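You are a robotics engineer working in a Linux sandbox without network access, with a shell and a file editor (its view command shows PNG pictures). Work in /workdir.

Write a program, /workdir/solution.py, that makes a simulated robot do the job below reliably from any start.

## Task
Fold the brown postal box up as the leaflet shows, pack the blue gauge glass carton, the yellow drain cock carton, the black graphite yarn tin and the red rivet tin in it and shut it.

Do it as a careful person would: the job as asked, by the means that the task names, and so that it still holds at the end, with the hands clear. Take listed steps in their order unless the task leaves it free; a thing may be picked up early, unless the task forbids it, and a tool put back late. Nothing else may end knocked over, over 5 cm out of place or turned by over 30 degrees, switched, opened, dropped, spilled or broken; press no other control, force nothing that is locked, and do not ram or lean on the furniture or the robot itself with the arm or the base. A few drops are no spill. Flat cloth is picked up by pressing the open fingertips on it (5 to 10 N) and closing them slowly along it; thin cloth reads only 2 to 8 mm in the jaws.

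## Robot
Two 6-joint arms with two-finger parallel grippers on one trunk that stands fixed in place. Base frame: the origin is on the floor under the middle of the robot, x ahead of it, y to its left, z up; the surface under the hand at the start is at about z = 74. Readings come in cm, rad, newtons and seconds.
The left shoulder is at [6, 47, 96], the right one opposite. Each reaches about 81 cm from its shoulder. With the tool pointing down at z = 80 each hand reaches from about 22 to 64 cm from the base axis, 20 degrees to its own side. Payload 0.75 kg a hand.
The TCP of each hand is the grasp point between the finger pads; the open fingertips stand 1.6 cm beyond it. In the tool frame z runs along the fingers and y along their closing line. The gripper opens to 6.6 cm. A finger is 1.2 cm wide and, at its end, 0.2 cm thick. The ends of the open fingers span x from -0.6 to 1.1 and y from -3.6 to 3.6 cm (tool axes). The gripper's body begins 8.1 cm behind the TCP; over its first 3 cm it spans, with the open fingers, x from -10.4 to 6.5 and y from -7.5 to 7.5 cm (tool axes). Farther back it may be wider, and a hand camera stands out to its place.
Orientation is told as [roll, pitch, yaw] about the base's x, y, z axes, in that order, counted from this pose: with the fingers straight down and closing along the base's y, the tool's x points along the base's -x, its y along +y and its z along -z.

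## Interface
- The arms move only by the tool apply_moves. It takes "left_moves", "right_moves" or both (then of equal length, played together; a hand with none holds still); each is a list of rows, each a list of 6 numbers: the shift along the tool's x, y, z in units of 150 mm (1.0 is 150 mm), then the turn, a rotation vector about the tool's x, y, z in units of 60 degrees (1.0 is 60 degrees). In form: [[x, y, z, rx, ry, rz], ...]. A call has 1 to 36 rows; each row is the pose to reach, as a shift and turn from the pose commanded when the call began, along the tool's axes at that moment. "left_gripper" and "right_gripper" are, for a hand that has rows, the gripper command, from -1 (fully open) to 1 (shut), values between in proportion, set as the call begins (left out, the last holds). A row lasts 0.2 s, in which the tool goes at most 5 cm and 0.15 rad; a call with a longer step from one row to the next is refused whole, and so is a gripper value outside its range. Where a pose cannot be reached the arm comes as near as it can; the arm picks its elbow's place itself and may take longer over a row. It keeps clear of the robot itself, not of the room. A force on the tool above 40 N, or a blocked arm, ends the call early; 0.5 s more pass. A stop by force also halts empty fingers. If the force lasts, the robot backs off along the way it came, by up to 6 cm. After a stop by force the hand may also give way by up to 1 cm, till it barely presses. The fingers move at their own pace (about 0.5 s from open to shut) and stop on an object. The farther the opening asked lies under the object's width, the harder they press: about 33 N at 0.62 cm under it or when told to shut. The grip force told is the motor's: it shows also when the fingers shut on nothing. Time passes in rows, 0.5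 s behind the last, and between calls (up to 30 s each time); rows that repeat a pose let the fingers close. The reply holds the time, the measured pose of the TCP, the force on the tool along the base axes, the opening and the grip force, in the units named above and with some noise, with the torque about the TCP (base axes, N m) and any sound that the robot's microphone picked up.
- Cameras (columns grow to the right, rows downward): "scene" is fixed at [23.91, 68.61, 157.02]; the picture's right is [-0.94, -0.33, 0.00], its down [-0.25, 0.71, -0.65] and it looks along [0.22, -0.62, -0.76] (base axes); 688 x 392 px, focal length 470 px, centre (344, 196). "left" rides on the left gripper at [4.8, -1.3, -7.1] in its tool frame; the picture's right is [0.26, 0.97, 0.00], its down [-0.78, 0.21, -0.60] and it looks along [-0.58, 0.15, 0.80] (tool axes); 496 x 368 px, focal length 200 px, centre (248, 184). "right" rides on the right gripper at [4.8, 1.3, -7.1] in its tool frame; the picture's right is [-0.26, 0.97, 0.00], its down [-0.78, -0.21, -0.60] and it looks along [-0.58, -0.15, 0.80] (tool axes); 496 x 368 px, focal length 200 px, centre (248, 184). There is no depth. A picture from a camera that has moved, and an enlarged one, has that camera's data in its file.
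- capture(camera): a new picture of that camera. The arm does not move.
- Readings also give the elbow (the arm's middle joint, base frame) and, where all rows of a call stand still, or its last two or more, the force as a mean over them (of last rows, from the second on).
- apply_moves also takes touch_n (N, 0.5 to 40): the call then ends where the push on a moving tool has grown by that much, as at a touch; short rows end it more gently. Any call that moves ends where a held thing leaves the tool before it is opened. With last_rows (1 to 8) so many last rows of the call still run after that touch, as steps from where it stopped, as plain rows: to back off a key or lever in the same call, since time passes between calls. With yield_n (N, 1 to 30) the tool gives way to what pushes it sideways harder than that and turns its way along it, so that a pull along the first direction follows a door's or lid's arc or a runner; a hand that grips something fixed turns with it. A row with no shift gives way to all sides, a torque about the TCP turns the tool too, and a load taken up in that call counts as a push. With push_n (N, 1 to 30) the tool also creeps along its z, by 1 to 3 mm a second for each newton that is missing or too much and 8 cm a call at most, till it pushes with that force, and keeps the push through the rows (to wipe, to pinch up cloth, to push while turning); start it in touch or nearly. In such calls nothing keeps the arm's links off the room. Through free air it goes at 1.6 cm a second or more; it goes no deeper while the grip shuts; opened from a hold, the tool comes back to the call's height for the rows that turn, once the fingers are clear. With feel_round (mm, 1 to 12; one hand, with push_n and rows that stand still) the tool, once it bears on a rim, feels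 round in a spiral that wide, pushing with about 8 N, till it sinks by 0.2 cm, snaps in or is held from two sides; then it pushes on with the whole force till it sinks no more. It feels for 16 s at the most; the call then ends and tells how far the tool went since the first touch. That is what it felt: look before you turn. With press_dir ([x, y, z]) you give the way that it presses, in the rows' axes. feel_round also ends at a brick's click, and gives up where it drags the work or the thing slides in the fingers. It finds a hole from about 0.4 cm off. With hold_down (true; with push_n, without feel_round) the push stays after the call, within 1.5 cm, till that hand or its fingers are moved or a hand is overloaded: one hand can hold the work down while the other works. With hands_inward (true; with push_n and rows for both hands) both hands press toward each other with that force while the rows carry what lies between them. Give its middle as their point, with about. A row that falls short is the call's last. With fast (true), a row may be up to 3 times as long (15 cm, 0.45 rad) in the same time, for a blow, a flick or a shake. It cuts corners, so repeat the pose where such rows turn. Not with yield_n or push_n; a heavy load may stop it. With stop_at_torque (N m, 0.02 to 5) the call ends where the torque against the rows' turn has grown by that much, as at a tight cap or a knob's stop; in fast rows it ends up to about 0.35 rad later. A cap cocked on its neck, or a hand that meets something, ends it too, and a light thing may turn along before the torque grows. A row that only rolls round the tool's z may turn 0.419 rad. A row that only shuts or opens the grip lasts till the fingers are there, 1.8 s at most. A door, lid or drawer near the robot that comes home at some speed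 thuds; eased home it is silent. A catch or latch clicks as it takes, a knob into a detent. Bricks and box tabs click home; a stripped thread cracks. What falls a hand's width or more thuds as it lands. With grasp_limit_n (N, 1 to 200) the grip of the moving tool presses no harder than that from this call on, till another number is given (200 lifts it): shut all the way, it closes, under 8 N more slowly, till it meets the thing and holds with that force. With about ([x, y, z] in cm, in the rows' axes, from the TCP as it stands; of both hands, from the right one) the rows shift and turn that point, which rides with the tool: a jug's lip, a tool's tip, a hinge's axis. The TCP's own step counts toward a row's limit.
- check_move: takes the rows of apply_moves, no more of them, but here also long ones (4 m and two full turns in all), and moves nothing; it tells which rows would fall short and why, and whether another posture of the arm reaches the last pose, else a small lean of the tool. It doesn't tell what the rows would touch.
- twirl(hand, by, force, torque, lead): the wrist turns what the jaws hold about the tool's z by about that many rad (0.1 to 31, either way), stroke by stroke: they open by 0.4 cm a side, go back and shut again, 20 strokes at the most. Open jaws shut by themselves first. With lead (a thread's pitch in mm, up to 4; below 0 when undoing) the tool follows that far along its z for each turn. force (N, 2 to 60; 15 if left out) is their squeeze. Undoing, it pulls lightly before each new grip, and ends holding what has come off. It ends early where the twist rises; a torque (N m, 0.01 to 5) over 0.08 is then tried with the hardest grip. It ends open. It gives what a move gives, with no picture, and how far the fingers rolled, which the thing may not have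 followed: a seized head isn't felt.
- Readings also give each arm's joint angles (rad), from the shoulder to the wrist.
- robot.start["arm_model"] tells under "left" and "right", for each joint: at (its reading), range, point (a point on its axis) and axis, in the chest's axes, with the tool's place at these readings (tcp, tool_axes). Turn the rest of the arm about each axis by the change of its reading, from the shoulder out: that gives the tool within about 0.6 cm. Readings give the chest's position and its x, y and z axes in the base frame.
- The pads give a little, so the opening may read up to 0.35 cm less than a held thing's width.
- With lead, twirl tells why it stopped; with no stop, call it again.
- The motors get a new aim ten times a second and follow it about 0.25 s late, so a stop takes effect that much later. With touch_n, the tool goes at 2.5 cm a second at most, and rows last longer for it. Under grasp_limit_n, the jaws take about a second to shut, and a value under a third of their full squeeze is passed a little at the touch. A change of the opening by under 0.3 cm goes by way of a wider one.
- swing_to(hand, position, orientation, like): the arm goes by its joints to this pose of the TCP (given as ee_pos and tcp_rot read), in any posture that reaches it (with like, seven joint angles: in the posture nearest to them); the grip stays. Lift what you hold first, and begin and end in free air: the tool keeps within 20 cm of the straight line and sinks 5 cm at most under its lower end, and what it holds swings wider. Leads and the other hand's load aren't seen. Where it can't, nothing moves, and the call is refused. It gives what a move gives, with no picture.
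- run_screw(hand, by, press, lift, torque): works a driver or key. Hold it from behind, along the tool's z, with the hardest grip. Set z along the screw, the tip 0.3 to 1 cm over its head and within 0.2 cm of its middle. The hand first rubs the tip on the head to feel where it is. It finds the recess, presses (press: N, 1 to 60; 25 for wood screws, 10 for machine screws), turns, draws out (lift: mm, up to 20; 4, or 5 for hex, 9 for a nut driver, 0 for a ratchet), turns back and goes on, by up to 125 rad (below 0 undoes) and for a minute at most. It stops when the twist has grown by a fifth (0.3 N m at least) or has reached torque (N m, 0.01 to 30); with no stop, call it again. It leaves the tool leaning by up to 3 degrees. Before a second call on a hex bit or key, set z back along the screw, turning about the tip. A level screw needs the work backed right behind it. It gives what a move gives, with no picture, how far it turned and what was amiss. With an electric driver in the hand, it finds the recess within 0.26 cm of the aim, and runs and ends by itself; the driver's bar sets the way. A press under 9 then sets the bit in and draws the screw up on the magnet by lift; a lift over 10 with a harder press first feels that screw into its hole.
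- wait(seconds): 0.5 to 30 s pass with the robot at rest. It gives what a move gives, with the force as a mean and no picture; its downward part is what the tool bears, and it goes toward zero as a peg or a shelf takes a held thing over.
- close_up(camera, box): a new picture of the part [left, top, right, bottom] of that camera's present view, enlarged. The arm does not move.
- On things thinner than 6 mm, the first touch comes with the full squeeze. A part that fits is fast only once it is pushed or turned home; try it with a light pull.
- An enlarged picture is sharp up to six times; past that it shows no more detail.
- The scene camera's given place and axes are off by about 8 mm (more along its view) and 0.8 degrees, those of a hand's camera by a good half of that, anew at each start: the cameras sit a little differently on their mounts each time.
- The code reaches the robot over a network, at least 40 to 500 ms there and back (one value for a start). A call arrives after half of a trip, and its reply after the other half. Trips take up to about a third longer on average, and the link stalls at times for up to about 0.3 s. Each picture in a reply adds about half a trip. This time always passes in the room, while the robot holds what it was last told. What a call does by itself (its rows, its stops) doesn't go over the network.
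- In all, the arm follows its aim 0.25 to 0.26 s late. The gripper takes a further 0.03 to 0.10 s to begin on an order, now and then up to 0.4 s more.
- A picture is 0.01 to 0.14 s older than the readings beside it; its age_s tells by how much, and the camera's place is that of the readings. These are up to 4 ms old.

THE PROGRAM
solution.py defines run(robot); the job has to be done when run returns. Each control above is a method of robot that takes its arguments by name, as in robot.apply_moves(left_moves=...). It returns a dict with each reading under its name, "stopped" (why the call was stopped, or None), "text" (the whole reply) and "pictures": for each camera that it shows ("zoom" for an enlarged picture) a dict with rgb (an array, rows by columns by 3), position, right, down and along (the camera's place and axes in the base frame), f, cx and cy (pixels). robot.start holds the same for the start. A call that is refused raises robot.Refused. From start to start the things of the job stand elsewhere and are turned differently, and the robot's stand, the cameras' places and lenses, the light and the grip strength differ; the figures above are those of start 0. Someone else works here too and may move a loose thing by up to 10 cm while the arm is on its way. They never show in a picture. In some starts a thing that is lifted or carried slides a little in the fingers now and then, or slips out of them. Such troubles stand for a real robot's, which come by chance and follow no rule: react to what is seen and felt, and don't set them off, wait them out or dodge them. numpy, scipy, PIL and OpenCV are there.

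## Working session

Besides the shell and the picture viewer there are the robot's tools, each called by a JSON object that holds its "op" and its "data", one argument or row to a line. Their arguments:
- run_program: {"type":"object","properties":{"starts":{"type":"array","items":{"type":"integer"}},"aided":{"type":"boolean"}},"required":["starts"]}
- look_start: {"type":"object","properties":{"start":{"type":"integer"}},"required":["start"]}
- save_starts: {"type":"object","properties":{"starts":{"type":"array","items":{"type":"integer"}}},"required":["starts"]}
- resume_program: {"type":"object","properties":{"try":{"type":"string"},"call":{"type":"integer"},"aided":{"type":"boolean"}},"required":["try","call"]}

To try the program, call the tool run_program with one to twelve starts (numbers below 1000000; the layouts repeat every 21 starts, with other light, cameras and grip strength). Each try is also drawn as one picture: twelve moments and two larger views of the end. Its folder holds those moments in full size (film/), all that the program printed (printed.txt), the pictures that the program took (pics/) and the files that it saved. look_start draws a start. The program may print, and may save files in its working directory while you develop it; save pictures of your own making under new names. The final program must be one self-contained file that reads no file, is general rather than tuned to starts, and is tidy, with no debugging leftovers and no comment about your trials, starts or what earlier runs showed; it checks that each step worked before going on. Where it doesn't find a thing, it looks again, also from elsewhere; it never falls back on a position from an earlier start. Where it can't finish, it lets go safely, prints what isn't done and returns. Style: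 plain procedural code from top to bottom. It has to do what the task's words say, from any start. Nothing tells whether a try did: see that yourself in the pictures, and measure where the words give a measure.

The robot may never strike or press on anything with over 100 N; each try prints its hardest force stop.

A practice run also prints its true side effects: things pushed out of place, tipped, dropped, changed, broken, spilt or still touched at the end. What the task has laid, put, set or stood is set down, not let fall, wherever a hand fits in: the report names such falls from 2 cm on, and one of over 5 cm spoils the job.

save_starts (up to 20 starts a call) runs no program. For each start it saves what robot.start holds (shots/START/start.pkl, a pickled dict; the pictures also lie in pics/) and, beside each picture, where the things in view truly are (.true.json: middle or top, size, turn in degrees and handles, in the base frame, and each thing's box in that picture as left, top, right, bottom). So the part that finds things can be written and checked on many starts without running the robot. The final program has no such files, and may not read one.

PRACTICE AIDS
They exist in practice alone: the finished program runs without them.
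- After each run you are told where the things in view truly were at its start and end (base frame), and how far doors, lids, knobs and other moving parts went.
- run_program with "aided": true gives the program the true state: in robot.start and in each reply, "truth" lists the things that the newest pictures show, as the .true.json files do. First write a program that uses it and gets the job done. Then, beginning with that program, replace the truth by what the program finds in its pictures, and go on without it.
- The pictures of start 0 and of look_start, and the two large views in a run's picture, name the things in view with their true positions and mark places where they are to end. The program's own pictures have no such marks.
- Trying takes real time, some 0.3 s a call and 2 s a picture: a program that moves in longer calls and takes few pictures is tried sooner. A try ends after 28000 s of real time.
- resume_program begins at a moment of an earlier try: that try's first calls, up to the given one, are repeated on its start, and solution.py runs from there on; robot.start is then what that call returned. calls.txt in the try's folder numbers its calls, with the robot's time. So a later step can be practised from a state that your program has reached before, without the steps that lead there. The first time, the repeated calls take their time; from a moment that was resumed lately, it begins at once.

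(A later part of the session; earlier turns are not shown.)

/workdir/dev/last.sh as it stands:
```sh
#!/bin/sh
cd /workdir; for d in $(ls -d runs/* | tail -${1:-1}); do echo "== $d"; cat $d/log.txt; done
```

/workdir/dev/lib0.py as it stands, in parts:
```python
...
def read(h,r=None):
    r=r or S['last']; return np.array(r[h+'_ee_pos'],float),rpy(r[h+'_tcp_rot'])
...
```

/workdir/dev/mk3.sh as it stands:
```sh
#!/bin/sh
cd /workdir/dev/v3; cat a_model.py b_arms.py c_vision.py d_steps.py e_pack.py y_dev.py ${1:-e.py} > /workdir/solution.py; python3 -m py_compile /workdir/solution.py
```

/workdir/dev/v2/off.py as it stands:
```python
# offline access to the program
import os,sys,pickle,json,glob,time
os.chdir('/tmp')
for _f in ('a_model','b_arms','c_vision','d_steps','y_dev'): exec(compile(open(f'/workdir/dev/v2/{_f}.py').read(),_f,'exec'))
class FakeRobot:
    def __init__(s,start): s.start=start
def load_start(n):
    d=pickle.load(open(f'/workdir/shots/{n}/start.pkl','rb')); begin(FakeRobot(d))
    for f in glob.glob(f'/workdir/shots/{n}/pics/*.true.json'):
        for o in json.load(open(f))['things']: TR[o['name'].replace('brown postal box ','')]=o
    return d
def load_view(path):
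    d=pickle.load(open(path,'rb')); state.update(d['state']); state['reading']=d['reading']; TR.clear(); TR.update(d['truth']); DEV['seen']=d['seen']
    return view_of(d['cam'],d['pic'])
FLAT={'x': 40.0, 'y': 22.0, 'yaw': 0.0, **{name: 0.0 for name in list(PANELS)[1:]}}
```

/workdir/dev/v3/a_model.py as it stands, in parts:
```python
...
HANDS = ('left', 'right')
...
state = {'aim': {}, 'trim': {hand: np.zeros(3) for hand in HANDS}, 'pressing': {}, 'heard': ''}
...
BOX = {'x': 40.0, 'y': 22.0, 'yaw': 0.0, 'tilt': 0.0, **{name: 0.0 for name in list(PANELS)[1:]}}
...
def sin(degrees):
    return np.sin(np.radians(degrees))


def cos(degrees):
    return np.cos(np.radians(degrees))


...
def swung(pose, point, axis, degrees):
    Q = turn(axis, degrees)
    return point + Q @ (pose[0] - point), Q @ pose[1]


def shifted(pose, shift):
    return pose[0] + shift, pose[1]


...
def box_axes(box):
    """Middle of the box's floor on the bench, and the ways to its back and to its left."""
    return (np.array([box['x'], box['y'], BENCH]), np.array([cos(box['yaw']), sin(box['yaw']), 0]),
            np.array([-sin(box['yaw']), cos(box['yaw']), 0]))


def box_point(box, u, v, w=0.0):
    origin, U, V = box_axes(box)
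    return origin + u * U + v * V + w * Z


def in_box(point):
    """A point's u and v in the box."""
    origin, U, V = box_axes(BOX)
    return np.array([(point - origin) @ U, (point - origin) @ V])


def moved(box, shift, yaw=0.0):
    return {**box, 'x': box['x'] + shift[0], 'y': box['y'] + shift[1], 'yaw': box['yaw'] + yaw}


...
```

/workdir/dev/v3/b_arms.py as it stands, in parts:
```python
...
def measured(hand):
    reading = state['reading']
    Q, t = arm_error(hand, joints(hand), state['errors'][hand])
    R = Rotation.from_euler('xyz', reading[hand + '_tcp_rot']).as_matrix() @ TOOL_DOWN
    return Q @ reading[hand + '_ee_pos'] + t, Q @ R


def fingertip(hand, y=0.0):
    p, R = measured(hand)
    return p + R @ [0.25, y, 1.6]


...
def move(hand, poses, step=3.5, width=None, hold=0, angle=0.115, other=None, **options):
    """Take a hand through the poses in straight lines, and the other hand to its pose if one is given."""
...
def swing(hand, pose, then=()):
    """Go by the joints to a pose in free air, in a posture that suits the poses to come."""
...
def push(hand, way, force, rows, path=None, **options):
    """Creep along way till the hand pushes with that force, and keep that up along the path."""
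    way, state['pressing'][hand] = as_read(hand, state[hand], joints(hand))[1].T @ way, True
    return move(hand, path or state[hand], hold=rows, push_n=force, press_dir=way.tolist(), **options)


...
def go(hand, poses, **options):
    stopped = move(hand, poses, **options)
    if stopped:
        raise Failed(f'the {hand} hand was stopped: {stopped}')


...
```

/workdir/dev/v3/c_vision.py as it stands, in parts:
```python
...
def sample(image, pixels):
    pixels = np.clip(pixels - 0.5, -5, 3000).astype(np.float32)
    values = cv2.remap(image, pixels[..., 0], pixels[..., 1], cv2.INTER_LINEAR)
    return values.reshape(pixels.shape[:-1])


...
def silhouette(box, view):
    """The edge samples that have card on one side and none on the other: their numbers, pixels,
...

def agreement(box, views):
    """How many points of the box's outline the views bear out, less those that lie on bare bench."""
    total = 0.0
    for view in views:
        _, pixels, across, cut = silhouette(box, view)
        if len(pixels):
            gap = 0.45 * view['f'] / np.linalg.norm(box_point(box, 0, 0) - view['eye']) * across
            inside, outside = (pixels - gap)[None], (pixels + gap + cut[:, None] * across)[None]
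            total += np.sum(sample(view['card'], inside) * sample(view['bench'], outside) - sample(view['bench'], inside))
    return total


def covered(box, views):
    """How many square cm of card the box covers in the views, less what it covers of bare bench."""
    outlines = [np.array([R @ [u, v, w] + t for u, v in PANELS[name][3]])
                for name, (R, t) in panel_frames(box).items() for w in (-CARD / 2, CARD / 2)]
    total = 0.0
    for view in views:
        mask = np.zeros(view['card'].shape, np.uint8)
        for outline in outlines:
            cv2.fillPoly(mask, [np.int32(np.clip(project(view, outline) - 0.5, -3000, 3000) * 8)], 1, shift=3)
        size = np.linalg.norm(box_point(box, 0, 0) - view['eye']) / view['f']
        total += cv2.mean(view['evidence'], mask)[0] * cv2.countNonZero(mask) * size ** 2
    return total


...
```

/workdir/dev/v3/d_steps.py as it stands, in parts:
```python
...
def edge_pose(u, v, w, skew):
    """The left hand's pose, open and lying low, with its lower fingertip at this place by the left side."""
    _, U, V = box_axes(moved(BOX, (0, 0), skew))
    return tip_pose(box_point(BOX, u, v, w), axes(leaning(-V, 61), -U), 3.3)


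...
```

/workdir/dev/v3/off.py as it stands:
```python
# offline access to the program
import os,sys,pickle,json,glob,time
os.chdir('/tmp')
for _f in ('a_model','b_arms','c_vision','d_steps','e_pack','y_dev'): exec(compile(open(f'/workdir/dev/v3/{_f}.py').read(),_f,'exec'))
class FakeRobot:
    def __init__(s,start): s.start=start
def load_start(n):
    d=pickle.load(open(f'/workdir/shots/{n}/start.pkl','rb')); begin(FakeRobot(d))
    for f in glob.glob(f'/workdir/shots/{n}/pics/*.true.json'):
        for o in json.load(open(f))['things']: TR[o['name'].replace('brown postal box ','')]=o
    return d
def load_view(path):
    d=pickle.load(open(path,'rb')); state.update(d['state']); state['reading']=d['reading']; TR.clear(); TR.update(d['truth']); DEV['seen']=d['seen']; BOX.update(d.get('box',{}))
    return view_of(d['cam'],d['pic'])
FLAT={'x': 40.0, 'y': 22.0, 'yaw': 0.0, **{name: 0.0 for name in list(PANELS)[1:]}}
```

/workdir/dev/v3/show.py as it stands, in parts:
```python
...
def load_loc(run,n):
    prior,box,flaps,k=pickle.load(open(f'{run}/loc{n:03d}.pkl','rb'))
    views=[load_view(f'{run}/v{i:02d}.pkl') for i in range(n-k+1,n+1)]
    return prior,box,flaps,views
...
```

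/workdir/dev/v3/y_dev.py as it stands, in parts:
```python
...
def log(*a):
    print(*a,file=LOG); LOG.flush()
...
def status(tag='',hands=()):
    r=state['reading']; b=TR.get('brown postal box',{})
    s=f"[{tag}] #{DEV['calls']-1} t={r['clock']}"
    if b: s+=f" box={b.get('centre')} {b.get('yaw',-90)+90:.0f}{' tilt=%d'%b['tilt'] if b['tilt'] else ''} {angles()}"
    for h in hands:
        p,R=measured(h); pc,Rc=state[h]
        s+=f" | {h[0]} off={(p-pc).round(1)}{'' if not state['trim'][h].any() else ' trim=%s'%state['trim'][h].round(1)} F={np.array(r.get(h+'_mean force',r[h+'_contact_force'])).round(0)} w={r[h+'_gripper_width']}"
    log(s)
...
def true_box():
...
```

```bash
cd /workdir; cut -c1-170 runs/087_start11/log.txt; echo; cut -c1-170 runs/087_start2/log.txt | grep -v "^\[.*ear\]" | tail -32
```

```text
calibrated 33.9 17.4 34.1  [153, 137, 105, 132, 124, 112, 113, 99, 125, 114, 128, 120, 130, 115, 110, 152]
--- lift the left side t=64.9
  prising 5 -30
[hold] #52 t=76.7 box=[34.7, 17.7, 74.2] 34  | r off=[ 0.1  0.5 -0.3] F=[ 1.  2. 12.] w=0.0
   seen#18 34.2 17.8 34.3 share=0.63 err=-0.6,0.0,0.3 ls=0/0
[poke v=15.02 z=0.29] #61 t=94.1 box=[34.9, 17.9, 74.1] 34  | l off=[-0.1  0.6 -0. ] F=[-11.   9.   7.] w=6.6
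[lifted] #62 t=98.7 box=[35.0, 17.9, 74.2] 34  | l off=[ 0.3 -0.3 -0. ] F=[-1.  1. -7.] w=6.6
   seen#20 34.4 18.0 33.9 share=0.59 err=-0.6,0.1,-0.1 ls=2/-0
[poke v=14.98 z=0.32] #72 t=119.8 box=[35.1, 17.9, 74.2] 34  | l off=[-0.2  0.5 -0. ] F=[-10.  10.  -0.] w=6.61
[lifted] #73 t=124.4 box=[35.2, 18.0, 74.2] 33  | l off=[ 0.3 -0.3 -0. ] F=[-2.  0. -6.] w=6.61
[pinched] #78 t=135.9 box=[35.2, 18.0, 74.2] 33  | l off=[-0.3 -0.  -0.1] F=[-6. -2.  5.] w=0.0
FAILED the left side is not in the jaws
  !! short right [-1.14 -1.81 -4.95] 0deg goal [45.03  9.13 90.19] #83
   seen#22 33.9 16.8 31.4 share=0.66 err=-0.6,0.0,0.2 ls=2/1
--- lift the left side t=151.8
  prising 5 -30
[hold] #93 t=160.5 box=[34.7, 17.1, 74.1] 32  | r off=[0.  0.6 0.1] F=[ 2.  3. 13.] w=0.0
   seen#24 34.1 17.2 31.6 share=0.59 err=-0.6,-0.0,-0.1 ls=2/1
[poke v=15.02 z=0.30] #102 t=176.0 box=[34.8, 17.2, 74.1] 32  | l off=[-0.4  0.4 -0.1] F=[-7. 10. -1.] w=6.62
[lifted] #103 t=180.8 box=[35.0, 17.2, 74.2] 31  | l off=[ 0.4 -0.5  0.2] F=[-2.  0. -7.] w=6.62
   seen#26 34.5 17.3 31.1 share=0.61 err=-0.6,-0.0,-0.0 ls=2/1
[poke v=15.00 z=0.31] #113 t=202.1 box=[35.1, 17.3, 74.1] 31  | l off=[-0.2  0.5 -0. ] F=[-10.   9.   2.] w=6.59
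[lifted] #114 t=206.8 box=[35.3, 17.3, 74.2] 30  | l off=[ 0.5 -0.3  0.1] F=[-2.  1. -5.] w=6.59
[pinched] #119 t=218.4 box=[35.3, 17.3, 74.2] 30  | l off=[-0.3  0.  -0.2] F=[-5. -1.  3.] w=0.0
FAILED the left side is not in the jaws
  !! short right [-1.23 -1.53 -4.4 ] 0deg goal [44.71  8.15 89.88] #124
   seen#28 34.0 16.3 28.6 share=0.66 err=-0.6,0.0,-0.2 ls=2/-0
--- lift the left side t=234.3
  prising 5 -25
[hold] #134 t=243.0 box=[34.9, 16.8, 74.2] 29  | r off=[ 0.1  0.5 -0.2] F=[ 1.  1. 15.] w=0.0
   seen#30 34.4 16.9 29.3 share=0.59 err=-0.6,-0.0,0.1 ls=2/-0
[poke v=14.98 z=0.27] #143 t=258.8 box=[35.0, 16.9, 74.2] 29  | l off=[-0.2  0.5 -0.1] F=[-9.  8.  1.] w=6.62
[lifted] #144 t=263.4 box=[35.2, 16.9, 74.2] 29  | l off=[ 0.4 -0.4  0.2] F=[-0.  1. -8.] w=6.63
   seen#32 34.6 17.0 28.8 share=0.61 err=-0.6,0.1,0.0 ls=2/0
[poke v=14.98 z=0.32] #154 t=284.7 box=[35.2, 17.0, 74.1] 29  | l off=[-0.3  0.4 -0.1] F=[-9.  9. -1.] w=6.57
[lifted] #155 t=289.3 box=[35.5, 17.0, 74.2] 28  | l off=[ 0.3 -0.4  0.2] F=[ 0.  0. -9.] w=6.57
[pinched] #160 t=300.9 box=[35.5, 17.0, 74.2] 28  | l off=[-0.3 -0.1 -0.2] F=[-5. -2.  4.] w=0.01
FAILED the left side is not in the jaws
  !! short right [-0.95 -1.26 -4.11] 0deg goal [44.35  7.03 90.17] #165
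   seen#34 34.4 16.2 26.5 share=0.67 err=-0.6,0.0,-0.4 ls=2/1
--- lift the left side t=316.8
  prising 5 -20
[hold] #175 t=325.5 box=[35.3, 16.6, 74.2] 27  | r off=[-0.   0.5 -0.2] F=[ 0.  2. 15.] w=0.0
   seen#36 34.8 16.7 27.2 share=0.60 err=-0.6,0.0,0.0 ls=2/1
[poke v=14.98 z=0.29] #184 t=341.3 box=[35.4, 16.7, 74.2] 27  | l off=[-0.3  0.4 -0. ] F=[-8.  9. -0.] w=6.57
[lifted] #185 t=346.0 box=[35.7, 16.8, 74.2] 26  | l off=[ 0.3 -0.4  0.2] F=[ 0. -1. -8.] w=6.58
   seen#38 35.1 16.8 26.5 share=0.62 err=-0.6,0.0,0.1 ls=2/1
[poke v=14.93 z=0.29] #195 t=367.0 box=[35.7, 16.8, 74.1] 26  | l off=[-0.3  0.4 -0.1] F=[-9.  9. -2.] w=6.59
[lifted] #196 t=371.6 box=[36.0, 16.9, 74.2] 25  | l off=[ 0.5 -0.6  0.3] F=[-2.  0. -6.] w=6.59
[pinched] #201 t=383.1 box=[36.0, 16.9, 74.2] 25  | l off=[-0.1  0.  -0. ] F=[-6. -2.  5.] w=0.03
FAILED the left side is not in the jaws
  !! short right [-1.13 -1.41 -4.2 ] 0deg goal [44.5   6.49 90.16] #206
   seen#40 34.9 15.9 23.5 share=0.67 err=-0.6,0.0,0.2 ls=2/-0
end 402.4 real=432

   seen#22 37.2 31.8 -0.5 share=0.40 err=-0.2,-0.0,-0.2 ls=50/46
--- fold the left side t=140.9
[hold] #93 t=148.8 box=[37.5, 31.9, 74.6] 0 tilt=2 ls=46 rs=2 | r off=[-0.   1.   0.6] F=[ 1.  5. 12.] w=0.0
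   seen#24 37.5 31.8 -0.7 share=0.36 err=-0.0,-0.1,-0.7 ls=50/46 tilt=2
[raised] #102 t=164.2 box=[37.6, 25.1, 84.1] 3 tilt=66 ls=19 rs=63 rfe=4 fw=3 bw=12 | l off=[0.1 0.7 0.2] F=[-16.  12.   2.] w=0.25 | r off=[0.1 1.  0.9] F=[-3. -9. 18.] 
  !! short right [-0.74 -1.08 -3.23] 0deg goal [31.98 18.   91.38] #104
[left side] #108 t=179.2 box=[36.9, 32.0, 74.1] -1 ls=141 rs=23 lfe=-8 lbe=-8 | l off=[-0.3  0.2  0. ] F=[-8.  7. 10.] w=0.26
   seen#26 36.8 31.8 -1.3 share=0.45 err=-0.2,-0.2,-0.2 ls=75/75 rs=24/23
--- fold the right side t=189.0
[right side] #119 t=203.2 box=[37.1, 31.9, 74.1] -2 ls=75 rs=141 rfe=-8 rbe=-8 | l off=[-0.1 -0.   0.2] F=[-6.  0. 11.] w=0.29
   seen#28 36.8 31.5 -1.0 share=0.34 err=-0.2,-0.4,0.9 ls=75/75 rs=78/75
--- fold the left front ear t=212.9
   seen#30 37.3 31.2 1.6 share=0.34 err=-0.3,-0.4,0.5 lfe=84/84 ls=75/76 rs=78/75
--- fold the right front ear t=235.9
   seen#32 38.0 30.9 0.7 share=0.36 err=-0.2,-0.3,0.7 rfe=84/85 ls=75/76 rs=78/76
--- fold the left back ear t=259.0
  !! no posture left [48.49 44.75 87.62]
  !! IK left [48.49 44.1  85.2 ] [-0.02  0.53  0.    1.8   0.35  0.82  2.96]
   seen#34 37.7 30.9 -1.2 share=0.37 err=-0.2,-0.4,0.6 lbe=92/92 ls=75/76 rs=78/76
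--- fold the right back ear t=293.1
   seen#36 37.4 29.9 3.5 share=0.37 err=-0.2,-0.3,0.6 rbe=92/90 ls=75/76 rs=78/76
--- turn the box t=329.7
[carried] #178 t=343.1 box=[40.8, 26.7, 74.3] 90 tilt=1 ls=77 rs=76 lfe=84 lbe=91 rbe=89 | l off=[ 0.4 -0.2  0.3] F=[ 2. -0.  3.] w=0.26
   seen#38 40.5 26.7 89.7 share=0.30 err=-0.3,0.0,0.0 ls=78/76 rs=78/76
--- crease the front wall t=349.2
[tipped] #188 t=360.7 box=[40.9, 24.7, 79.7] 90 tilt=44 ls=84 rs=76 lfe=86 rfe=84 lbe=91 fw=41 wt=2 | l off=[-0.1  0.  -0. ] F=[-7. 12.  6.] w=0.21
   seen#40 40.6 27.3 92.0 share=0.28 err=-0.3,0.1,0.1 fw=17/18 ls=78/76 rs=78/76
   seen#42 40.6 27.3 92.0 share=0.28 err=-0.3,0.1,0.2 fw=19/18 ls=78/76 rs=78/76
FAILED the box was not found
   seen#46 40.5 27.3 91.8 share=0.27 err=-0.4,0.1,-0.0 fw=19/18 ls=78/76 rs=78/76
   seen#48 40.6 27.3 92.0 share=0.27 err=-0.3,0.1,0.1 fw=19/18 ls=78/76 rs=78/76
end 406.4 real=437
```

```bash
cd /workdir; cut -c1-190 runs/086_start11/log.txt | head -40; cut -c1-190 runs/086_start1/log.txt | head -24; ls runs/086_start11 | head -30; cat dev/v3/show.py
```

```text
calibrated 33.9 17.4 34.2  [153, 139, 106, 132, 124, 110, 112, 99, 123, 115, 128, 121, 129, 115, 109, 152]
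[hold] #52 t=76.1 box=[34.7, 17.7, 74.1] 34  | r off=[ 0.1  0.5 -0.4] F=[ 2.  3. 12.] w=0.0
   seen#18 34.2 17.9 34.4 share=0.61 err=-0.6,-0.0,0.3 ls=0/0
skew -30 lean 61 F 7 rate 0.03: z0=0.20 v=15.09 z=0.25 -> tilt 5 ls 3.4 v=14.8 OK
skew 0 lean 25 F 7 rate 0.03: z0=0.13 v=13.30 z=0.50 -> tilt 0 ls -0.0 v=12.9 --
skew 0 lean 40 F 7 rate 0.03: z0=0.19 v=14.81 z=0.40 -> tilt 0 ls -0.1 v=14.0 --
skew -30 lean 61 F 11 rate 0.08: z0=0.21 v=15.10 z=0.29 -> tilt 5 ls 6.3 v=14.5 OK
skew 0 lean 25 F 11 rate 0.08: z0=0.13 v=12.45 z=0.55 -> tilt 0 ls 0.3 v=11.7 --
skew 0 lean 12 F 7 rate 0.03: z0=0.12 v=13.13 z=0.60 -> tilt 0 ls 0.3 v=12.8 --
[round] #98 t=162.8 box=[35.7, 17.8, 74.1] 33  | r off=[ 0.8  0.3 -0.4] F=[-1. -4. 23.] w=0.0
skew -30 lean 61 F 7 rate 0.03: z0=0.21 v=15.12 z=0.28 -> tilt 6 ls 2.2 v=14.8 OK
skew 0 lean 25 F 7 rate 0.03: z0=0.28 v=13.23 z=0.75 -> tilt 0 ls 1.0 v=12.8 --
skew 0 lean 40 F 7 rate 0.03: z0=0.21 v=14.93 z=0.31 -> tilt 5 ls 3.5 v=14.7 OK
  !! STOP left #120 stopped (left hand): the force on the tool passed its limit at 40 N (the readings are from after the
  !! STOP left #121 stopped in row 3 (left hand): the force on the tool passed its limit at 49 N (the readings are from 
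(-30, 61, 11, 0.08333333333333333) the left hand was stopped: stopped in row 3 (left hand): the force on the tool passed its limit at 49 N (the readings are from after the stop); the command
skew 0 lean 25 F 11 rate 0.08: z0=0.16 v=12.45 z=0.64 -> tilt 0 ls 0.5 v=11.8 --
skew 0 lean 12 F 7 rate 0.03: z0=0.12 v=12.98 z=0.62 -> tilt 0 ls 0.5 v=12.7 --
[round] #135 t=232.2 box=[36.1, 17.9, 74.2] 32  | r off=[ 1.   0.2 -0.3] F=[-1. -0.  0.] w=0.0
skew -30 lean 61 F 7 rate 0.03: z0=0.22 v=13.35 z=0.40 -> tilt 0 ls -0.0 v=12.8 --
skew 0 lean 25 F 7 rate 0.03: z0=0.16 v=13.07 z=0.55 -> tilt 0 ls -0.0 v=12.6 --
skew 0 lean 40 F 7 rate 0.03: z0=0.23 v=12.93 z=0.59 -> tilt 0 ls -0.0 v=12.4 --
skew -30 lean 61 F 11 rate 0.08: z0=0.21 v=12.76 z=0.60 -> tilt 0 ls -0.1 v=12.2 --
skew 0 lean 25 F 11 rate 0.08: z0=0.31 v=12.44 z=0.92 -> tilt 0 ls -0.1 v=11.7 --
skew 0 lean 12 F 7 rate 0.03: z0=0.09 v=13.11 z=0.58 -> tilt 0 ls -0.1 v=12.7 --
[round] #177 t=312.1 box=[38.1, 15.1, 74.2] 31  | r off=[ 1.   0.2 -0.3] F=[ 0. -0.  0.] w=0.0
end 312.1 real=306
calibrated 38.0 25.1 26.8  [163, 132, 119, 118, 129, 104, 110, 106, 117, 131, 112, 112, 141, 130, 108, 163]
[hold] #52 t=67.0 box=[38.7, 25.5, 74.2] 27  | r off=[ 0.1  0.6 -0.1] F=[ 1.  2. 13.] w=0.0
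   seen#18 38.4 25.8 27.1 share=0.69 err=-0.4,0.2,0.1 ls=0/0
skew -25 lean 61 F 7 rate 0.03: z0=0.22 v=15.13 z=0.30 -> tilt 6 ls 3.7 v=14.9 OK
skew 0 lean 25 F 7 rate 0.03: z0=0.14 v=15.02 z=0.24 -> tilt 0 ls 0.1 v=13.9 --
  !! STOP left #74 stopped in row 7 (left hand): the force on the tool passed its limit at 52 N (the readings are from 
skew 0 lean 40 F 7 rate 0.03: z0=0.15 v=16.17 z=0.21 -> tilt 0 ls 0.1 v=15.3 --
skew -25 lean 61 F 11 rate 0.08: z0=0.23 v=12.77 z=0.32 -> tilt 0 ls -0.0 v=11.8 --
skew 0 lean 25 F 11 rate 0.08: z0=0.16 v=12.74 z=0.57 -> tilt 0 ls -0.0 v=11.8 --
skew 0 lean 12 F 7 rate 0.03: z0=0.09 v=13.35 z=0.46 -> tilt 0 ls -0.0 v=12.9 --
[round] #98 t=141.8 box=[40.7, 23.7, 74.2] 29  | r off=[ 0.4  0.7 -0. ] F=[-1. -1. -1.] w=0.0
skew -25 lean 61 F 7 rate 0.03: z0=0.27 v=13.39 z=0.37 -> tilt 0 ls -0.0 v=12.8 --
skew 0 lean 25 F 7 rate 0.03: z0=0.18 v=13.30 z=0.51 -> tilt 0 ls -0.0 v=12.7 --
  !! STOP left #116 stopped in row 6 (left hand): the force on the tool passed its limit at 45 N (the readings are from 
skew 0 lean 40 F 7 rate 0.03: z0=0.23 v=16.39 z=0.22 -> tilt 0 ls -0.0 v=15.3 --
skew -25 lean 61 F 11 rate 0.08: z0=0.25 v=12.76 z=0.38 -> tilt 0 ls 0.5 v=11.9 --
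skew 0 lean 25 F 11 rate 0.08: z0=0.19 v=12.83 z=0.56 -> tilt 0 ls 0.4 v=11.9 --
skew 0 lean 12 F 7 rate 0.03: z0=0.11 v=13.15 z=0.48 -> tilt 0 ls 0.3 v=12.7 --
[round] #140 t=215.8 box=[43.6, 20.4, 74.1] 33  | r off=[ 0.5  0.7 -0. ] F=[-1.  0. -0.] w=0.0
skew -25 lean 61 F 7 rate 0.03: z0=0.26 v=14.05 z=0.40 -> tilt 0 ls 1.4 v=13.4 --
skew 0 lean 25 F 7 rate 0.03: z0=0.21 v=13.35 z=0.71 -> tilt 0 ls 1.4 v=12.8 --
skew 0 lean 40 F 7 rate 0.03: z0=0.23 v=12.78 z=0.70 -> tilt 0 ls 0.2 v=12.4 --
skew -25 lean 61 F 11 rate 0.08: z0=0.34 v=13.60 z=0.48 -> tilt 0 ls 0.4 v=12.7 --
skew 0 lean 25 F 11 rate 0.08: z0=0.22 v=12.94 z=0.65 -> tilt 0 ls 0.3 v=11.9 --
calls.txt
film
film.png
loc018.pkl
log.txt
pics
printed.txt
solution.py
states.pkl
v01.pkl
v02.pkl
v03.pkl
v04.pkl
v05.pkl
v06.pkl
v07.pkl
v08.pkl
v09.pkl
v10.pkl
v11.pkl
v12.pkl
v13.pkl
v14.pkl
v15.pkl
v16.pkl
v17.pkl
v18.pkl
# python3 show.py run picnumber : draw the located model over the last views
exec(open('/workdir/dev/v3/off.py').read())
def load_loc(run,n):
    prior,box,flaps,k=pickle.load(open(f'{run}/loc{n:03d}.pkl','rb'))
    views=[load_view(f'{run}/v{i:02d}.pkl') for i in range(n-k+1,n+1)]
    return prior,box,flaps,views
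def draw(box,view,scale=2,color=(0,0,255),img=None):
    if img is None: img=cv2.resize(np.ascontiguousarray(view['rgb'][...,::-1]),None,fx=scale,fy=scale)
    for p in silhouette(box,view)[1]: cv2.circle(img,tuple((p*scale).astype(int).tolist()),2,color,-1)
    return img
def crop(box,view,img,scale=2,h=520):
    px=project(view,edges_of(box,view['eye'])[0])*scale; a=np.clip(px.min(0)-25,0,None).astype(int); b=(px.max(0)+25).astype(int)
    c=img[a[1]:b[1],a[0]:b[0]]; return cv2.resize(c,None,fx=h/c.shape[0],fy=h/c.shape[0])
if __name__=='__main__':
    prior,box,flaps,views=load_loc('/workdir/'+sys.argv[1],int(sys.argv[2])); print(angles(prior)); print(angles(box)); print(angles(true_box()))
    cv2.imwrite('/tmp/m.png',np.hstack([crop(box,v,draw(box,v)) for v in views]))
```

```bash
cd /workdir; tail -32 runs/086_start11/solution.py; sed -n 53,66p runs/087_start11/calls.txt | cut -c1-260; echo; sed -n 53,66p runs/086_start11/calls.txt | cut -c1-260
```

```text
        elif 'fresh' in globals(): begin(robot); fresh(robot)
        else: whole_run(robot)
    finally: save_states(); log('end',state['reading']['clock'],f'real={time.time()-T0:.0f}')
def trial(u, skew, lean, force, rate):
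    _, U, V = box_axes(BOX); _, U2, V2 = box_axes(moved(BOX,(0,0),skew))
    start = tip_pose(box_point(BOX, u, 16.2, 0.3), axes(leaning(-V2, lean), -U2), 3.3)
    swing('left', shifted(start, 4 * Z))
    go('left', shifted(start, 0.4 * Z), step=1.5, hold=1, width=6.6)
    move('left', shifted(start, -0.9 * Z), step=0.1, touch_n=3)
    z0=fingertip('left', 3.3)[2]-BENCH
    move('left', shifted(state['left'], 0.1 * Z - (in_box(fingertip('left', 3.3))[1] - 14.4) * V), step=0.3)
    push('left', -V, force, 3)
    edge = fingertip('left', 3.3)
    hinge, shift, aim = edge - 25.1 * V, measured('left')[0] - state['left'][0], state['aim']['left']
    touching = state['left'] = shifted(state['left'], shift)
    aim['command'] = shifted(aim['command'], shift)
    lifted=lambda angle, inward: swung(shifted(touching, -inward * V), hinge, U, angle)
    b0=true_box()
    move('left', [lifted(angle, angle * rate) for angle in np.r_[1:6,7]], hold=1)
    b=true_box()
    log(f"skew {skew} lean {lean} F {force} rate {rate:.2f}: z0={z0:.2f} v={in_box(edge)[1]:.2f} z={edge[2]-BENCH:.2f} -> tilt {b['tilt']} ls {b['left side']:.1f} v={in_box(fingertip('left',3.3))[1]:.1f}", 'OK' if b['tilt']>2 else '--')
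    move('left', [lifted(4,-1),lifted(6,-3)])
def fresh(robot):
    calibrate()
    t=true_box(); bias=(BOX['x']-t['x'],BOX['y']-t['y'])
    u,skew=prising_place(); hold_down(u)
    for k in range(3):
        for v in ((skew,61,7,1/30),(0,25,7,1/30),(0,40,7,1/30),(skew,61,11,1/12),(0,25,11,1/12),(0,12,7,1/30)):
            t=true_box(); BOX.update(x=t['x']+bias[0],y=t['y']+bias[1],yaw=t['yaw'])
            try: trial(u,*v)
            except (Failed,robot.Refused) as e: log(v,e)
        status('round',['right'])
53 79.5 s swing_to
54 80.7 s wait
55 81.0 s capture
56 81.4 s close_up
57 85.7 s swing_to
58 87.7 s apply_moves
59 90.0 s apply_moves
60 92.5 s apply_moves
61 94.1 s apply_moves
62 98.7 s apply_moves
63 101.6 s apply_moves
64 105.7 s swing_to
65 107.0 s wait
66 107.3 s capture

53 78.9 s swing_to
54 80.1 s wait
55 80.4 s capture
56 80.8 s close_up
57 85.2 s swing_to
58 86.8 s apply_moves
59 89.0 s apply_moves
60 91.2 s apply_moves
61 92.8 s apply_moves
62 94.9 s apply_moves
63 96.1 s apply_moves
64 98.0 s swing_to
65 99.6 s apply_moves
66 101.9 s apply_moves
```

```bash
cd /workdir/dev/v3; cat > e.py <<'E'
RESUME='/workdir/runs/087_start11'
def trial(u, skew, force, rate, stages=((1,2,3,4,5,7),(9,11),(13,15),(17,19,21),(23,25,27,29,31))):
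    _, U, V = box_axes(BOX)
    start = edge_pose(u, 16.4, 0.3, skew)
    swing('left', shifted(start, 6 * Z))
    go('left', shifted(start, 0.5 * Z), step=1.5, hold=1, width=6.6)
    move('left', shifted(start, -0.9 * Z), step=0.1, touch_n=3)
    move('left', shifted(state['left'], 0.1 * Z - (in_box(fingertip('left', 3.3))[1] - 14.4) * V), step=0.3)
    push('left', -V, force, 3)
    edge = fingertip('left', 3.3)
    log('trial',u,skew,force,rate,'edge',in_box(edge))
    hinge, shift, aim = edge - 25.1 * V, measured('left')[0] - state['left'][0], state['aim']['left']
    log('  shift', shift, shift@V, shift@U)
    touching = state['left'] = shifted(state['left'], shift)
    aim['command'] = shifted(aim['command'], shift)
    lifted=lambda angle, inward: swung(shifted(touching, -inward * V), hinge, U, angle)
    for st in stages:
        move('left', [lifted(angle, angle * rate) for angle in st])
        b=true_box(); tip=fingertip('left',3.3); F=np.array(state['reading']['left_contact_force'])
        log(f"  {st[-1]}: tilt {b['tilt']} rs {b['right side']:.1f} ls {b['left side']:.1f} yaw {b['yaw']:.1f} r={np.hypot((tip-hinge)@V,(tip-hinge)@Z):.2f} du={(tip-hinge)@U:.2f} ang={np.degrees(np.arctan2((tip-hinge)@Z,(tip-hinge)@V)):.1f} F={F@U:.0f},{F@V:.0f},{F[2]:.0f}")
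        if b['tilt']<1: break
    move('left', [lifted(st[-1]/2+2,-2),lifted(6,-3)])
def body(robot):
    t=true_box(); bias=(BOX['x']-t['x'],BOX['y']-t['y'])
    for v in ((5,-30,7,1/30),(5,-30,11,1/30),(5,-30,11,1/15),(5,-30,14,1/12)):
        t=true_box(); BOX.update(x=t['x']+bias[0],y=t['y']+bias[1],yaw=t['yaw'])
        trial(*v)
E
sh ../mk3.sh
```

```text
(no output)
```

{"op": "resume_program", "data": {
  "try": "087_start11",
  "call": 56,
  "aided": true
}}

```text
start 11: the program ran to its end; ended at 145 s after 37 calls; force stops 0; side effects: post box right side is still touched; picture: runs/088_start11/film.png
truly, at the start (base frame, cm): brown postal box middle [34.5, 17.5, 74.1], turned -56.0 degrees; blue gauge glass carton middle [42.0, -7.9, 76.0], turned -88.0 degrees; brown postal box inside top [34.7, 17.5, 74.3], turned -56.0 degrees; yellow drain cock carton middle [30.3, -8.0, 76.0], turned -88.0 degrees; black graphite yarn tin middle [42.4, -17.1, 75.9], turned -88.0 degrees; red rivet tin middle [30.7, -17.2, 75.9], turned -88.0 degrees; brown postal box front wall middle [26.2, 11.8, 74.1], turned to -0.0 degrees (shut 90.0, open 0.0); brown postal box right side middle [41.5, 7.0, 74.1], turned to 0.0 degrees (shut 90.0, open 0.0); brown postal box wall top middle [23.9, 10.3, 74.1], turned to -0.0 degrees (shut 90.0, open 0.0); brown postal box right front ear middle [33.1, 1.3, 74.1], turned to -0.0 degrees (shut 90.0, open 0.0); brown postal box inner wall middle [21.7, 8.8, 74.1], turned to -0.0 degrees (shut 90.0, open 0.0); brown postal box back wall middle [42.9, 23.1, 74.1], turned to -0.0 degrees (shut 90.0, open 0.0); brown postal box right back ear middle [49.8, 12.7, 74.1], turned to 0.0 degrees (shut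 90.0, open 0.0); brown postal box left side middle [27.5, 27.9, 74.1], turned to 0.0 degrees (shut 90.0, open 0.0); brown postal box left front ear middle [19.0, 22.1, 74.1], turned to -0.0 degrees (shut 90.0, open 0.0); order board middle [36.0, -11.9, 74.5], turned -88.0 degrees
truly, at the end (base frame, cm): brown postal box middle [35.9, 17.7, 74.1], turned -57.0 degrees; blue gauge glass carton middle [42.0, -7.9, 76.0], turned -88.0 degrees; brown postal box inside top [36.1, 17.7, 74.3], turned -57.0 degrees; yellow drain cock carton middle [30.3, -8.0, 76.0], turned -88.0 degrees; black graphite yarn tin middle [42.4, -17.1, 75.9], turned -88.0 degrees; brown postal box right side middle [42.7, 7.1, 74.1], turned to -0.1 degrees (shut 90.0, open 0.0); brown postal box right back ear middle [51.2, 12.5, 74.2], turned to 1.2 degrees (shut 90.0, open 0.0); brown postal box left side middle [29.4, 27.7, 75.7], turned to 40.6 degrees (shut 90.0, open 0.0); brown postal box left back ear middle [37.9, 33.1, 75.8], turned to 1.1 degrees (shut 90.0, open 0.0); brown postal box back wall middle [44.4, 23.1, 74.1], turned to 0.1 degrees (shut 90.0, open 0.0); brown postal box right front ear middle [34.1, 1.6, 74.2], turned to 0.1 degrees (shut 90.0, open 0.0); brown postal box right lid wing middle [58.9, 18.8, 74.2], turned to 1.4 degrees (shut 90.0, open 0.0); brown postal box left front ear middle [20.8, 22.2, 75.6], turned to -1.9 degrees (shut 90.0, open 0.0); brown postal box left lid wing middle [46.4, 38.1, 74.2], turned to -0.0 degrees (shut 90.0, open 0.0); brown postal box front wall middle [27.5, 12.2, 74.2], turned to 0.4 degrees (shut 90.0, open 0.0); brown postal box lid middle [52.4, 28.3, 74.2], turned to -0.1 degrees (shut 90.0, open 0.0)
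truly, parts that move: brown postal box front wall turns from 90 (shut) to 0 (open) degrees: -0 at the start, -0.3 to 0.4 on the way, 0.4 at the end; brown postal box right side turns from 90 (shut) to 0 (open) degrees: 0 at the start, -0.1 to 9.1 on the way, -0.1 at the end; brown postal box wall top turns from 90 (shut) to 0 (open) degrees: -0 at the start, -0 to -0 on the way, -0 at the end; brown postal box right front ear turns from 90 (shut) to 0 (open) degrees: -0 at the start, -0 to 0.1 on the way, 0.1 at the end; brown postal box inner wall turns from 90 (shut) to 0 (open) degrees: -0 at the start, -0 to -0 on the way, -0 at the end; brown postal box back wall turns from 90 (shut) to 0 (open) degrees: -0 at the start, -0 to 2.6 on the way, 0.1 at the end; brown postal box right back ear turns from 90 (shut) to 0 (open) degrees: 0 at the start, 0 to 1.2 on the way, 1.2 at the end; brown postal box left side turns from 90 (shut) to 0 (open) degrees: 0 at the start, -0.1 to 54.1 on the way, 40.6 at the end
```

```bash
cd /workdir; sh dev/last.sh | cut -c1-170; python3 dev/v3/show.py runs/087_start2 40
```

```text
== runs/088_start11
resumed 79.5 81.4
trial 5 -30 7 0.03333333333333333 edge [ 4.78 15.11]
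  shift [-0.24  0.61 -0.04] 0.6415898068744138 0.1484549085602776
  7: tilt 5 rs 5.1 ls 3.7 yaw 34.0 r=24.94 du=0.38 ang=6.1 F=4,8,-11
  11: tilt 9 rs 8.6 ls 6.1 yaw 34.0 r=24.92 du=0.35 ang=10.0 F=-0,11,-10
  15: tilt 0 rs -0.0 ls 0.0 yaw 34.0 r=24.18 du=0.24 ang=15.0 F=-0,2,-8
trial 5 -30 11 0.03333333333333333 edge [ 4.73 15.18]
  shift [-0.3   0.66 -0.03] 0.7188526332616492 0.11716745742606748
  7: tilt 6 rs 5.7 ls 3.4 yaw 33.0 r=24.88 du=0.36 ang=6.6 F=1,9,-8
  11: tilt 9 rs 8.7 ls 6.7 yaw 33.0 r=24.88 du=0.36 ang=10.2 F=-0,9,-10
  15: tilt 0 rs -0.1 ls 1.4 yaw 33.3 r=24.00 du=0.11 ang=15.6 F=-0,1,-8
trial 5 -30 11 0.06666666666666667 edge [ 4.75 15.23]
  shift [-0.33  0.67 -0.07] 0.7427362020143795 0.09591498864791514
  7: tilt 6 rs 5.7 ls 3.2 yaw 33.0 r=24.80 du=0.43 ang=6.3 F=-1,14,-8
  11: tilt 9 rs 8.4 ls 9.3 yaw 33.0 r=24.73 du=0.40 ang=10.3 F=0,17,-8
  15: tilt 0 rs 0.1 ls 9.4 yaw 32.9 r=23.74 du=0.37 ang=15.4 F=0,1,-6
trial 5 -30 14 0.08333333333333333 edge [ 4.9  12.76]
  shift [ 0.97 -1.36  0.07] -1.67120024598626 0.07253203716392637
  7: tilt 9 rs 8.6 ls 16.4 yaw 33.0 r=24.60 du=0.07 ang=6.6 F=-2,2,-9
  11: tilt 9 rs 9.0 ls 33.1 yaw 33.0 r=24.39 du=0.08 ang=9.8 F=-0,3,-14
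  15: tilt 10 rs 9.1 ls 54.1 yaw 33.0 r=24.26 du=0.02 ang=12.4 F=1,5,-17
  21: tilt 0 rs -0.1 ls 40.8 yaw 32.9 r=23.05 du=0.33 ang=21.2 F=-1,-1,-9
end 145.2 real=124
40.5 26.7 89.7 ls=78 rs=78 lfe=84 rfe=84 lbe=92 rbe=92 fw=19
40.6 27.3 92.0 ls=78 rs=78 lfe=84 rfe=84 lbe=92 rbe=92 fw=17
40.9 27.2 91.9 ls=76 rs=76 lfe=84 rfe=84 lbe=91 rbe=89 fw=18
```

View /tmp/m.png

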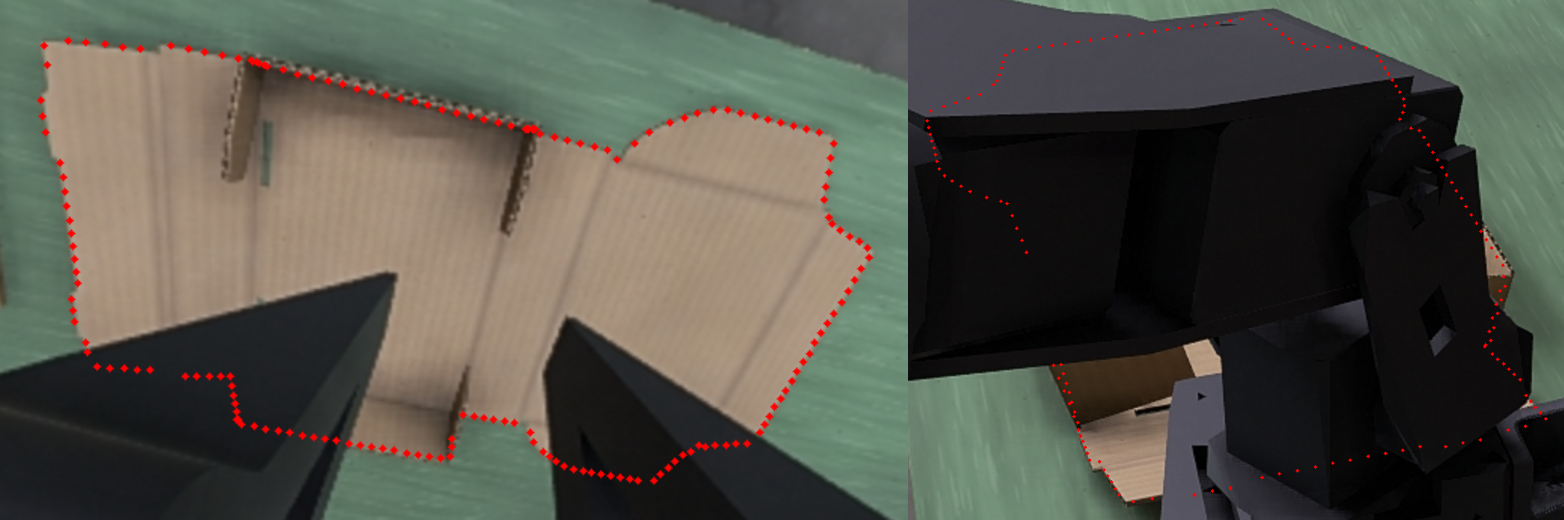

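```bash
cd /workdir/dev/v3; cat > e.py <<'E'
RESUME='/workdir/runs/087_start11'
def trial(u, skew, force, stages):
    _, U, V = box_axes(BOX)
    start = edge_pose(u, 16.4, 0.3, skew)
    swing('left', shifted(start, 6 * Z))
    go('left', shifted(start, 0.5 * Z), step=1.5, hold=1, width=6.6)
    move('left', shifted(start, -0.9 * Z), step=0.1, touch_n=3)
    move('left', shifted(state['left'], 0.1 * Z - (in_box(fingertip('left', 3.3))[1] - 14.4) * V), step=0.3)
    push('left', -V, force, 3)
    edge = fingertip('left', 3.3)
    log('trial',u,skew,force,'edge',in_box(edge))
    hinge, shift, aim = edge - 25.1 * V, measured('left')[0] - state['left'][0], state['aim']['left']
    touching = state['left'] = shifted(state['left'], shift)
    aim['command'] = shifted(aim['command'], shift)
    def lifted(angle, inward):
        return shifted(swung(touching, edge, U, -min(angle,10)), hinge + (25.1 - inward) * (cos(angle) * V + sin(angle) * Z) - edge)
    for st in stages:
        move('left', [lifted(*a) for a in st])
        b=true_box(); tip=fingertip('left',3.3); F=np.array(state['reading']['left_contact_force'])
        log(f"  {st[-1]}: tilt {b['tilt']} rs {b['right side']:.1f} ls {b['left side']:.1f} yaw {b['yaw']:.1f} r={np.hypot((tip-hinge)@V,(tip-hinge)@Z):.2f} du={(tip-hinge)@U:.2f} ang={np.degrees(np.arctan2((tip-hinge)@Z,(tip-hinge)@V)):.1f} F={F@U:.0f},{F@V:.0f},{F[2]:.0f}")
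    move('left', [lifted(10,0),lifted(8,-3)])
    status('end',HANDS)
def body(robot):
    trial(5,-30,7,[[(a,a/20) for a in (1,2,3,4,5,6)],[(7,.35),(8,.4),(9,.45)],[(10,.7),(11,1.0)],[(12,1.3),(13,1.6)],[(14,2.0),(15,2.4)]])
E
sh ../mk3.sh
```

```text
(no output)
```

{"op": "resume_program", "data": {
  "try": "087_start11",
  "call": 56,
  "aided": true
}}

```text
start 11: the program ran to its end; ended at 102 s after 11 calls; force stops 0; side effects: post box right side is still touched; picture: runs/089_start11/film.png
truly, at the start (base frame, cm): brown postal box middle [34.5, 17.5, 74.1], turned -56.0 degrees; blue gauge glass carton middle [42.0, -7.9, 76.0], turned -88.0 degrees; brown postal box inside top [34.7, 17.5, 74.3], turned -56.0 degrees; yellow drain cock carton middle [30.3, -8.0, 76.0], turned -88.0 degrees; black graphite yarn tin middle [42.4, -17.1, 75.9], turned -88.0 degrees; red rivet tin middle [30.7, -17.2, 75.9], turned -88.0 degrees; brown postal box front wall middle [26.2, 11.8, 74.1], turned to -0.0 degrees (shut 90.0, open 0.0); brown postal box right side middle [41.5, 7.0, 74.1], turned to 0.0 degrees (shut 90.0, open 0.0); brown postal box wall top middle [23.9, 10.3, 74.1], turned to -0.0 degrees (shut 90.0, open 0.0); brown postal box right front ear middle [33.1, 1.3, 74.1], turned to -0.0 degrees (shut 90.0, open 0.0); brown postal box inner wall middle [21.7, 8.8, 74.1], turned to -0.0 degrees (shut 90.0, open 0.0); brown postal box back wall middle [42.9, 23.1, 74.1], turned to -0.0 degrees (shut 90.0, open 0.0); brown postal box right back ear middle [49.8, 12.7, 74.1], turned to 0.0 degrees (shut 90.0, open 0.0); brown postal box left side middle [27.5, 27.9, 74.1], turned to 0.0 degrees (shut 90.0, open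 0.0); brown postal box left front ear middle [19.0, 22.1, 74.1], turned to -0.0 degrees (shut 90.0, open 0.0); order board middle [36.0, -11.9, 74.5], turned -88.0 degrees
truly, at the end (base frame, cm): brown postal box middle [35.5, 17.6, 74.1], turned -56.0 degrees; blue gauge glass carton middle [42.0, -7.9, 76.0], turned -88.0 degrees; brown postal box inside top [35.6, 17.7, 74.3], turned -56.0 degrees; yellow drain cock carton middle [30.3, -8.0, 76.0], turned -88.0 degrees; black graphite yarn tin middle [42.4, -17.1, 75.9], turned -88.0 degrees; brown postal box right side middle [42.5, 7.2, 74.1], turned to -0.1 degrees (shut 90.0, open 0.0); brown postal box right back ear middle [50.8, 12.8, 74.2], turned to 1.1 degrees (shut 90.0, open 0.0); brown postal box left side middle [28.5, 28.0, 74.5], turned to 9.1 degrees (shut 90.0, open 0.0); brown postal box left back ear middle [36.8, 33.6, 74.5], turned to 0.0 degrees (shut 90.0, open 0.0); brown postal box back wall middle [43.9, 23.2, 74.1], turned to 0.1 degrees (shut 90.0, open 0.0); brown postal box right front ear middle [34.0, 1.5, 74.2], turned to 0.1 degrees (shut 90.0, open 0.0); brown postal box right lid wing middle [58.5, 19.2, 74.2], turned to 1.4 degrees (shut 90.0, open 0.0); brown postal box left front ear middle [20.0, 22.3, 74.6], turned to 1.0 degrees (shut 90.0, open 0.0); brown postal box left lid wing middle [45.6, 38.3, 74.2], turned to -0.0 degrees (shut 90.0, open 0.0); brown postal box front wall middle [27.1, 12.0, 74.2], turned to -0.0 degrees (shut 90.0, open 0.0); brown postal box lid middle [51.8, 28.6, 74.2], turned to -0.1 degrees (shut 90.0, open 0.0)
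truly, parts that move: brown postal box front wall turns from 90 (shut) to 0 (open) degrees: -0 at the start, -0 to -0 on the way, -0 at the end; brown postal box right side turns from 90 (shut) to 0 (open) degrees: 0 at the start, -0.1 to 6.9 on the way, -0.1 at the end; brown postal box wall top turns from 90 (shut) to 0 (open) degrees: -0 at the start, -0 to -0 on the way, -0 at the end; brown postal box right front ear turns from 90 (shut) to 0 (open) degrees: -0 at the start, -0 to 0.1 on the way, 0.1 at the end; brown postal box inner wall turns from 90 (shut) to 0 (open) degrees: -0 at the start, -0 to -0 on the way, -0 at the end; brown postal box back wall turns from 90 (shut) to 0 (open) degrees: -0 at the start, -0 to 2 on the way, 0.1 at the end; brown postal box right back ear turns from 90 (shut) to 0 (open) degrees: 0 at the start, 0 to 1.1 on the way, 1.1 at the end; brown postal box left side turns from 90 (shut) to 0 (open) degrees: 0 at the start, -0.1 to 13.3 on the way, 9.1 at the end
```

```bash
cd /workdir; sh dev/last.sh | cut -c1-170
```

```text
== runs/089_start11
resumed 79.5 81.4
trial 5 -30 7 edge [ 4.88 15.14]
  (6, 0.3): tilt 4 rs 4.2 ls 3.7 yaw 34.0 r=24.80 du=0.22 ang=5.0 F=5,9,-12
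  (9, 0.45): tilt 6 rs 6.0 ls 8.8 yaw 34.0 r=24.75 du=0.22 ang=7.9 F=4,11,-11
  (11, 1.0): tilt 7 rs 6.9 ls 13.3 yaw 34.0 r=24.50 du=0.40 ang=9.7 F=1,18,-10
  (13, 1.6): tilt 0 rs -0.1 ls 9.1 yaw 34.0 r=23.17 du=-0.08 ang=12.8 F=-2,2,-8
  (15, 2.4): tilt 0 rs -0.1 ls 9.1 yaw 34.0 r=22.32 du=-0.01 ang=15.2 F=-1,3,-8
[end] #64 t=101.7 box=[35.5, 17.6, 74.1] 34 ls=9 | l off=[ 0.8 -0.2  0.3] F=[ 4. -0. -2.] w=6.59 | r off=[ 0.8  0.3 -0.3] F=[-0. -2. 24.] w=0.0
end 101.7 real=20
```

```bash
cd /workdir/dev/v3; cat off.py reloc.py; python3 - <<'E'
s=open('c_vision.py').read()
a=s.index('def agreement'); b=s.index('def covered')
s=s[:a]+'''def agreement(box, views):
    """How many points of the box's outline the views bear out, and how many they speak against."""
    good = bad = 0.0
    for view in views:
        _, pixels, across, cut = silhouette(box, view)
        if len(pixels):
            gap = 0.45 * view['f'] / np.linalg.norm(box_point(box, 0, 0) - view['eye']) * across
            inside, outside = (pixels - gap)[None], (pixels + gap + cut[:, None] * across)[None]
            good += np.sum(sample(view['card'], inside) * sample(view['bench'], outside))
            bad += np.sum(sample(view['bench'], inside) + np.maximum(sample(view['evidence'], outside), 0))
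    return good, bad


'''+s[b:]
open('c_vision.py','w').write(s)
E
cat > /tmp/ag.py <<'E'
import sys; sys.argv=['x']
__name__='x'
exec(open('/workdir/dev/v3/show.py').read())
import glob
for run in ('082_start3','085_start3','087_start2'):
    out=[]
    for f in sorted(glob.glob(f'/workdir/runs/{run}/loc*.pkl')):
        n=int(f[-7:-4])
        try: prior,box,flaps,views=load_loc('/workdir/runs/'+run,n)
        except Exception as e: continue
        g,b=agreement(box,views); g2,b2=agreement(moved(box,(1.0,0.7),3),views)
        out.append(f"{n}:{g:.0f}/{b:.0f}({g2:.0f}/{b2:.0f})")
    print(run,' '.join(out))
E
python3 /tmp/ag.py
```

```text
# offline access to the program
import os,sys,pickle,json,glob,time
os.chdir('/tmp')
for _f in ('a_model','b_arms','c_vision','d_steps','e_pack','y_dev'): exec(compile(open(f'/workdir/dev/v3/{_f}.py').read(),_f,'exec'))
class FakeRobot:
    def __init__(s,start): s.start=start
def load_start(n):
    d=pickle.load(open(f'/workdir/shots/{n}/start.pkl','rb')); begin(FakeRobot(d))
    for f in glob.glob(f'/workdir/shots/{n}/pics/*.true.json'):
        for o in json.load(open(f))['things']: TR[o['name'].replace('brown postal box ','')]=o
    return d
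def load_view(path):
    d=pickle.load(open(path,'rb')); state.update(d['state']); state['reading']=d['reading']; TR.clear(); TR.update(d['truth']); DEV['seen']=d['seen']; BOX.update(d.get('box',{}))
    return view_of(d['cam'],d['pic'])
FLAT={'x': 40.0, 'y': 22.0, 'yaw': 0.0, **{name: 0.0 for name in list(PANELS)[1:]}}
exec(open('/workdir/dev/v3/show.py').read().split("if __name__")[0])
for run in sys.argv[1:]:
  for f in sorted(glob.glob(f'/workdir/{run}/loc*.pkl')):
    n=int(f[-7:-4]); prior,old,flaps,views=load_loc('/workdir/'+run,n)
    if not flaps or len(views)>2: continue
    BOX.update(prior); t0=time.time(); box=fit_box(views,flaps,3.75,10); t=true_box()
    print(n,f"{box['x']-t['x']:.1f},{box['y']-t['y']:.1f},{box['yaw']-t['yaw']:.1f}",' '.join(f"{short(k)} {prior[k]:.0f}>{box[k]:.0f}/{t[k]:.0f}" for k in flaps),f'{time.time()-t0:.1f}s',end=' | ')
  print()
082_start3 18:251/2(47/206) 20:230/6(45/194) 22:215/7(25/222) 24:203/7(38/181) 26:297/1(52/228) 28:262/2(46/238) 30:242/13(45/217) 32:265/13(51/226) 34:239/11(45/229) 36:254/8(47/229) 38:203/1(41/128) 40:201/2(41/134) 42:126/0(42/64) 44:300/2(60/168) 46:168/6(32/127) 48:189/12(44/117) 50:236/4(78/124) 52:72/153(43/178) 54:89/416(68/447) 58:51/178(27/227) 60:90/410(66/429)
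085_start3 44:128/0(37/64) 46:270/1(50/157) 48:149/8(20/112) 50:199/3(35/128) 52:223/7(57/145) 54:250/2(51/151) 60:248/4(49/162) 65:253/1(51/152) 70:249/1(48/153) 78:253/1(52/150) 83:251/1(52/150) 85:214/2(29/168)
087_start2 18:236/4(66/150) 20:240/4(69/151) 22:143/3(15/150) 24:129/40(82/144) 26:147/2(11/144) 28:131/5(23/133) 30:131/6(22/134) 32:141/9(27/145) 34:144/6(26/143) 36:142/8(26/148) 38:106/6(19/103) 40:101/10(20/105) 42:188/9(42/204) 46:98/7(20/102) 48:184/9(41/199)
```

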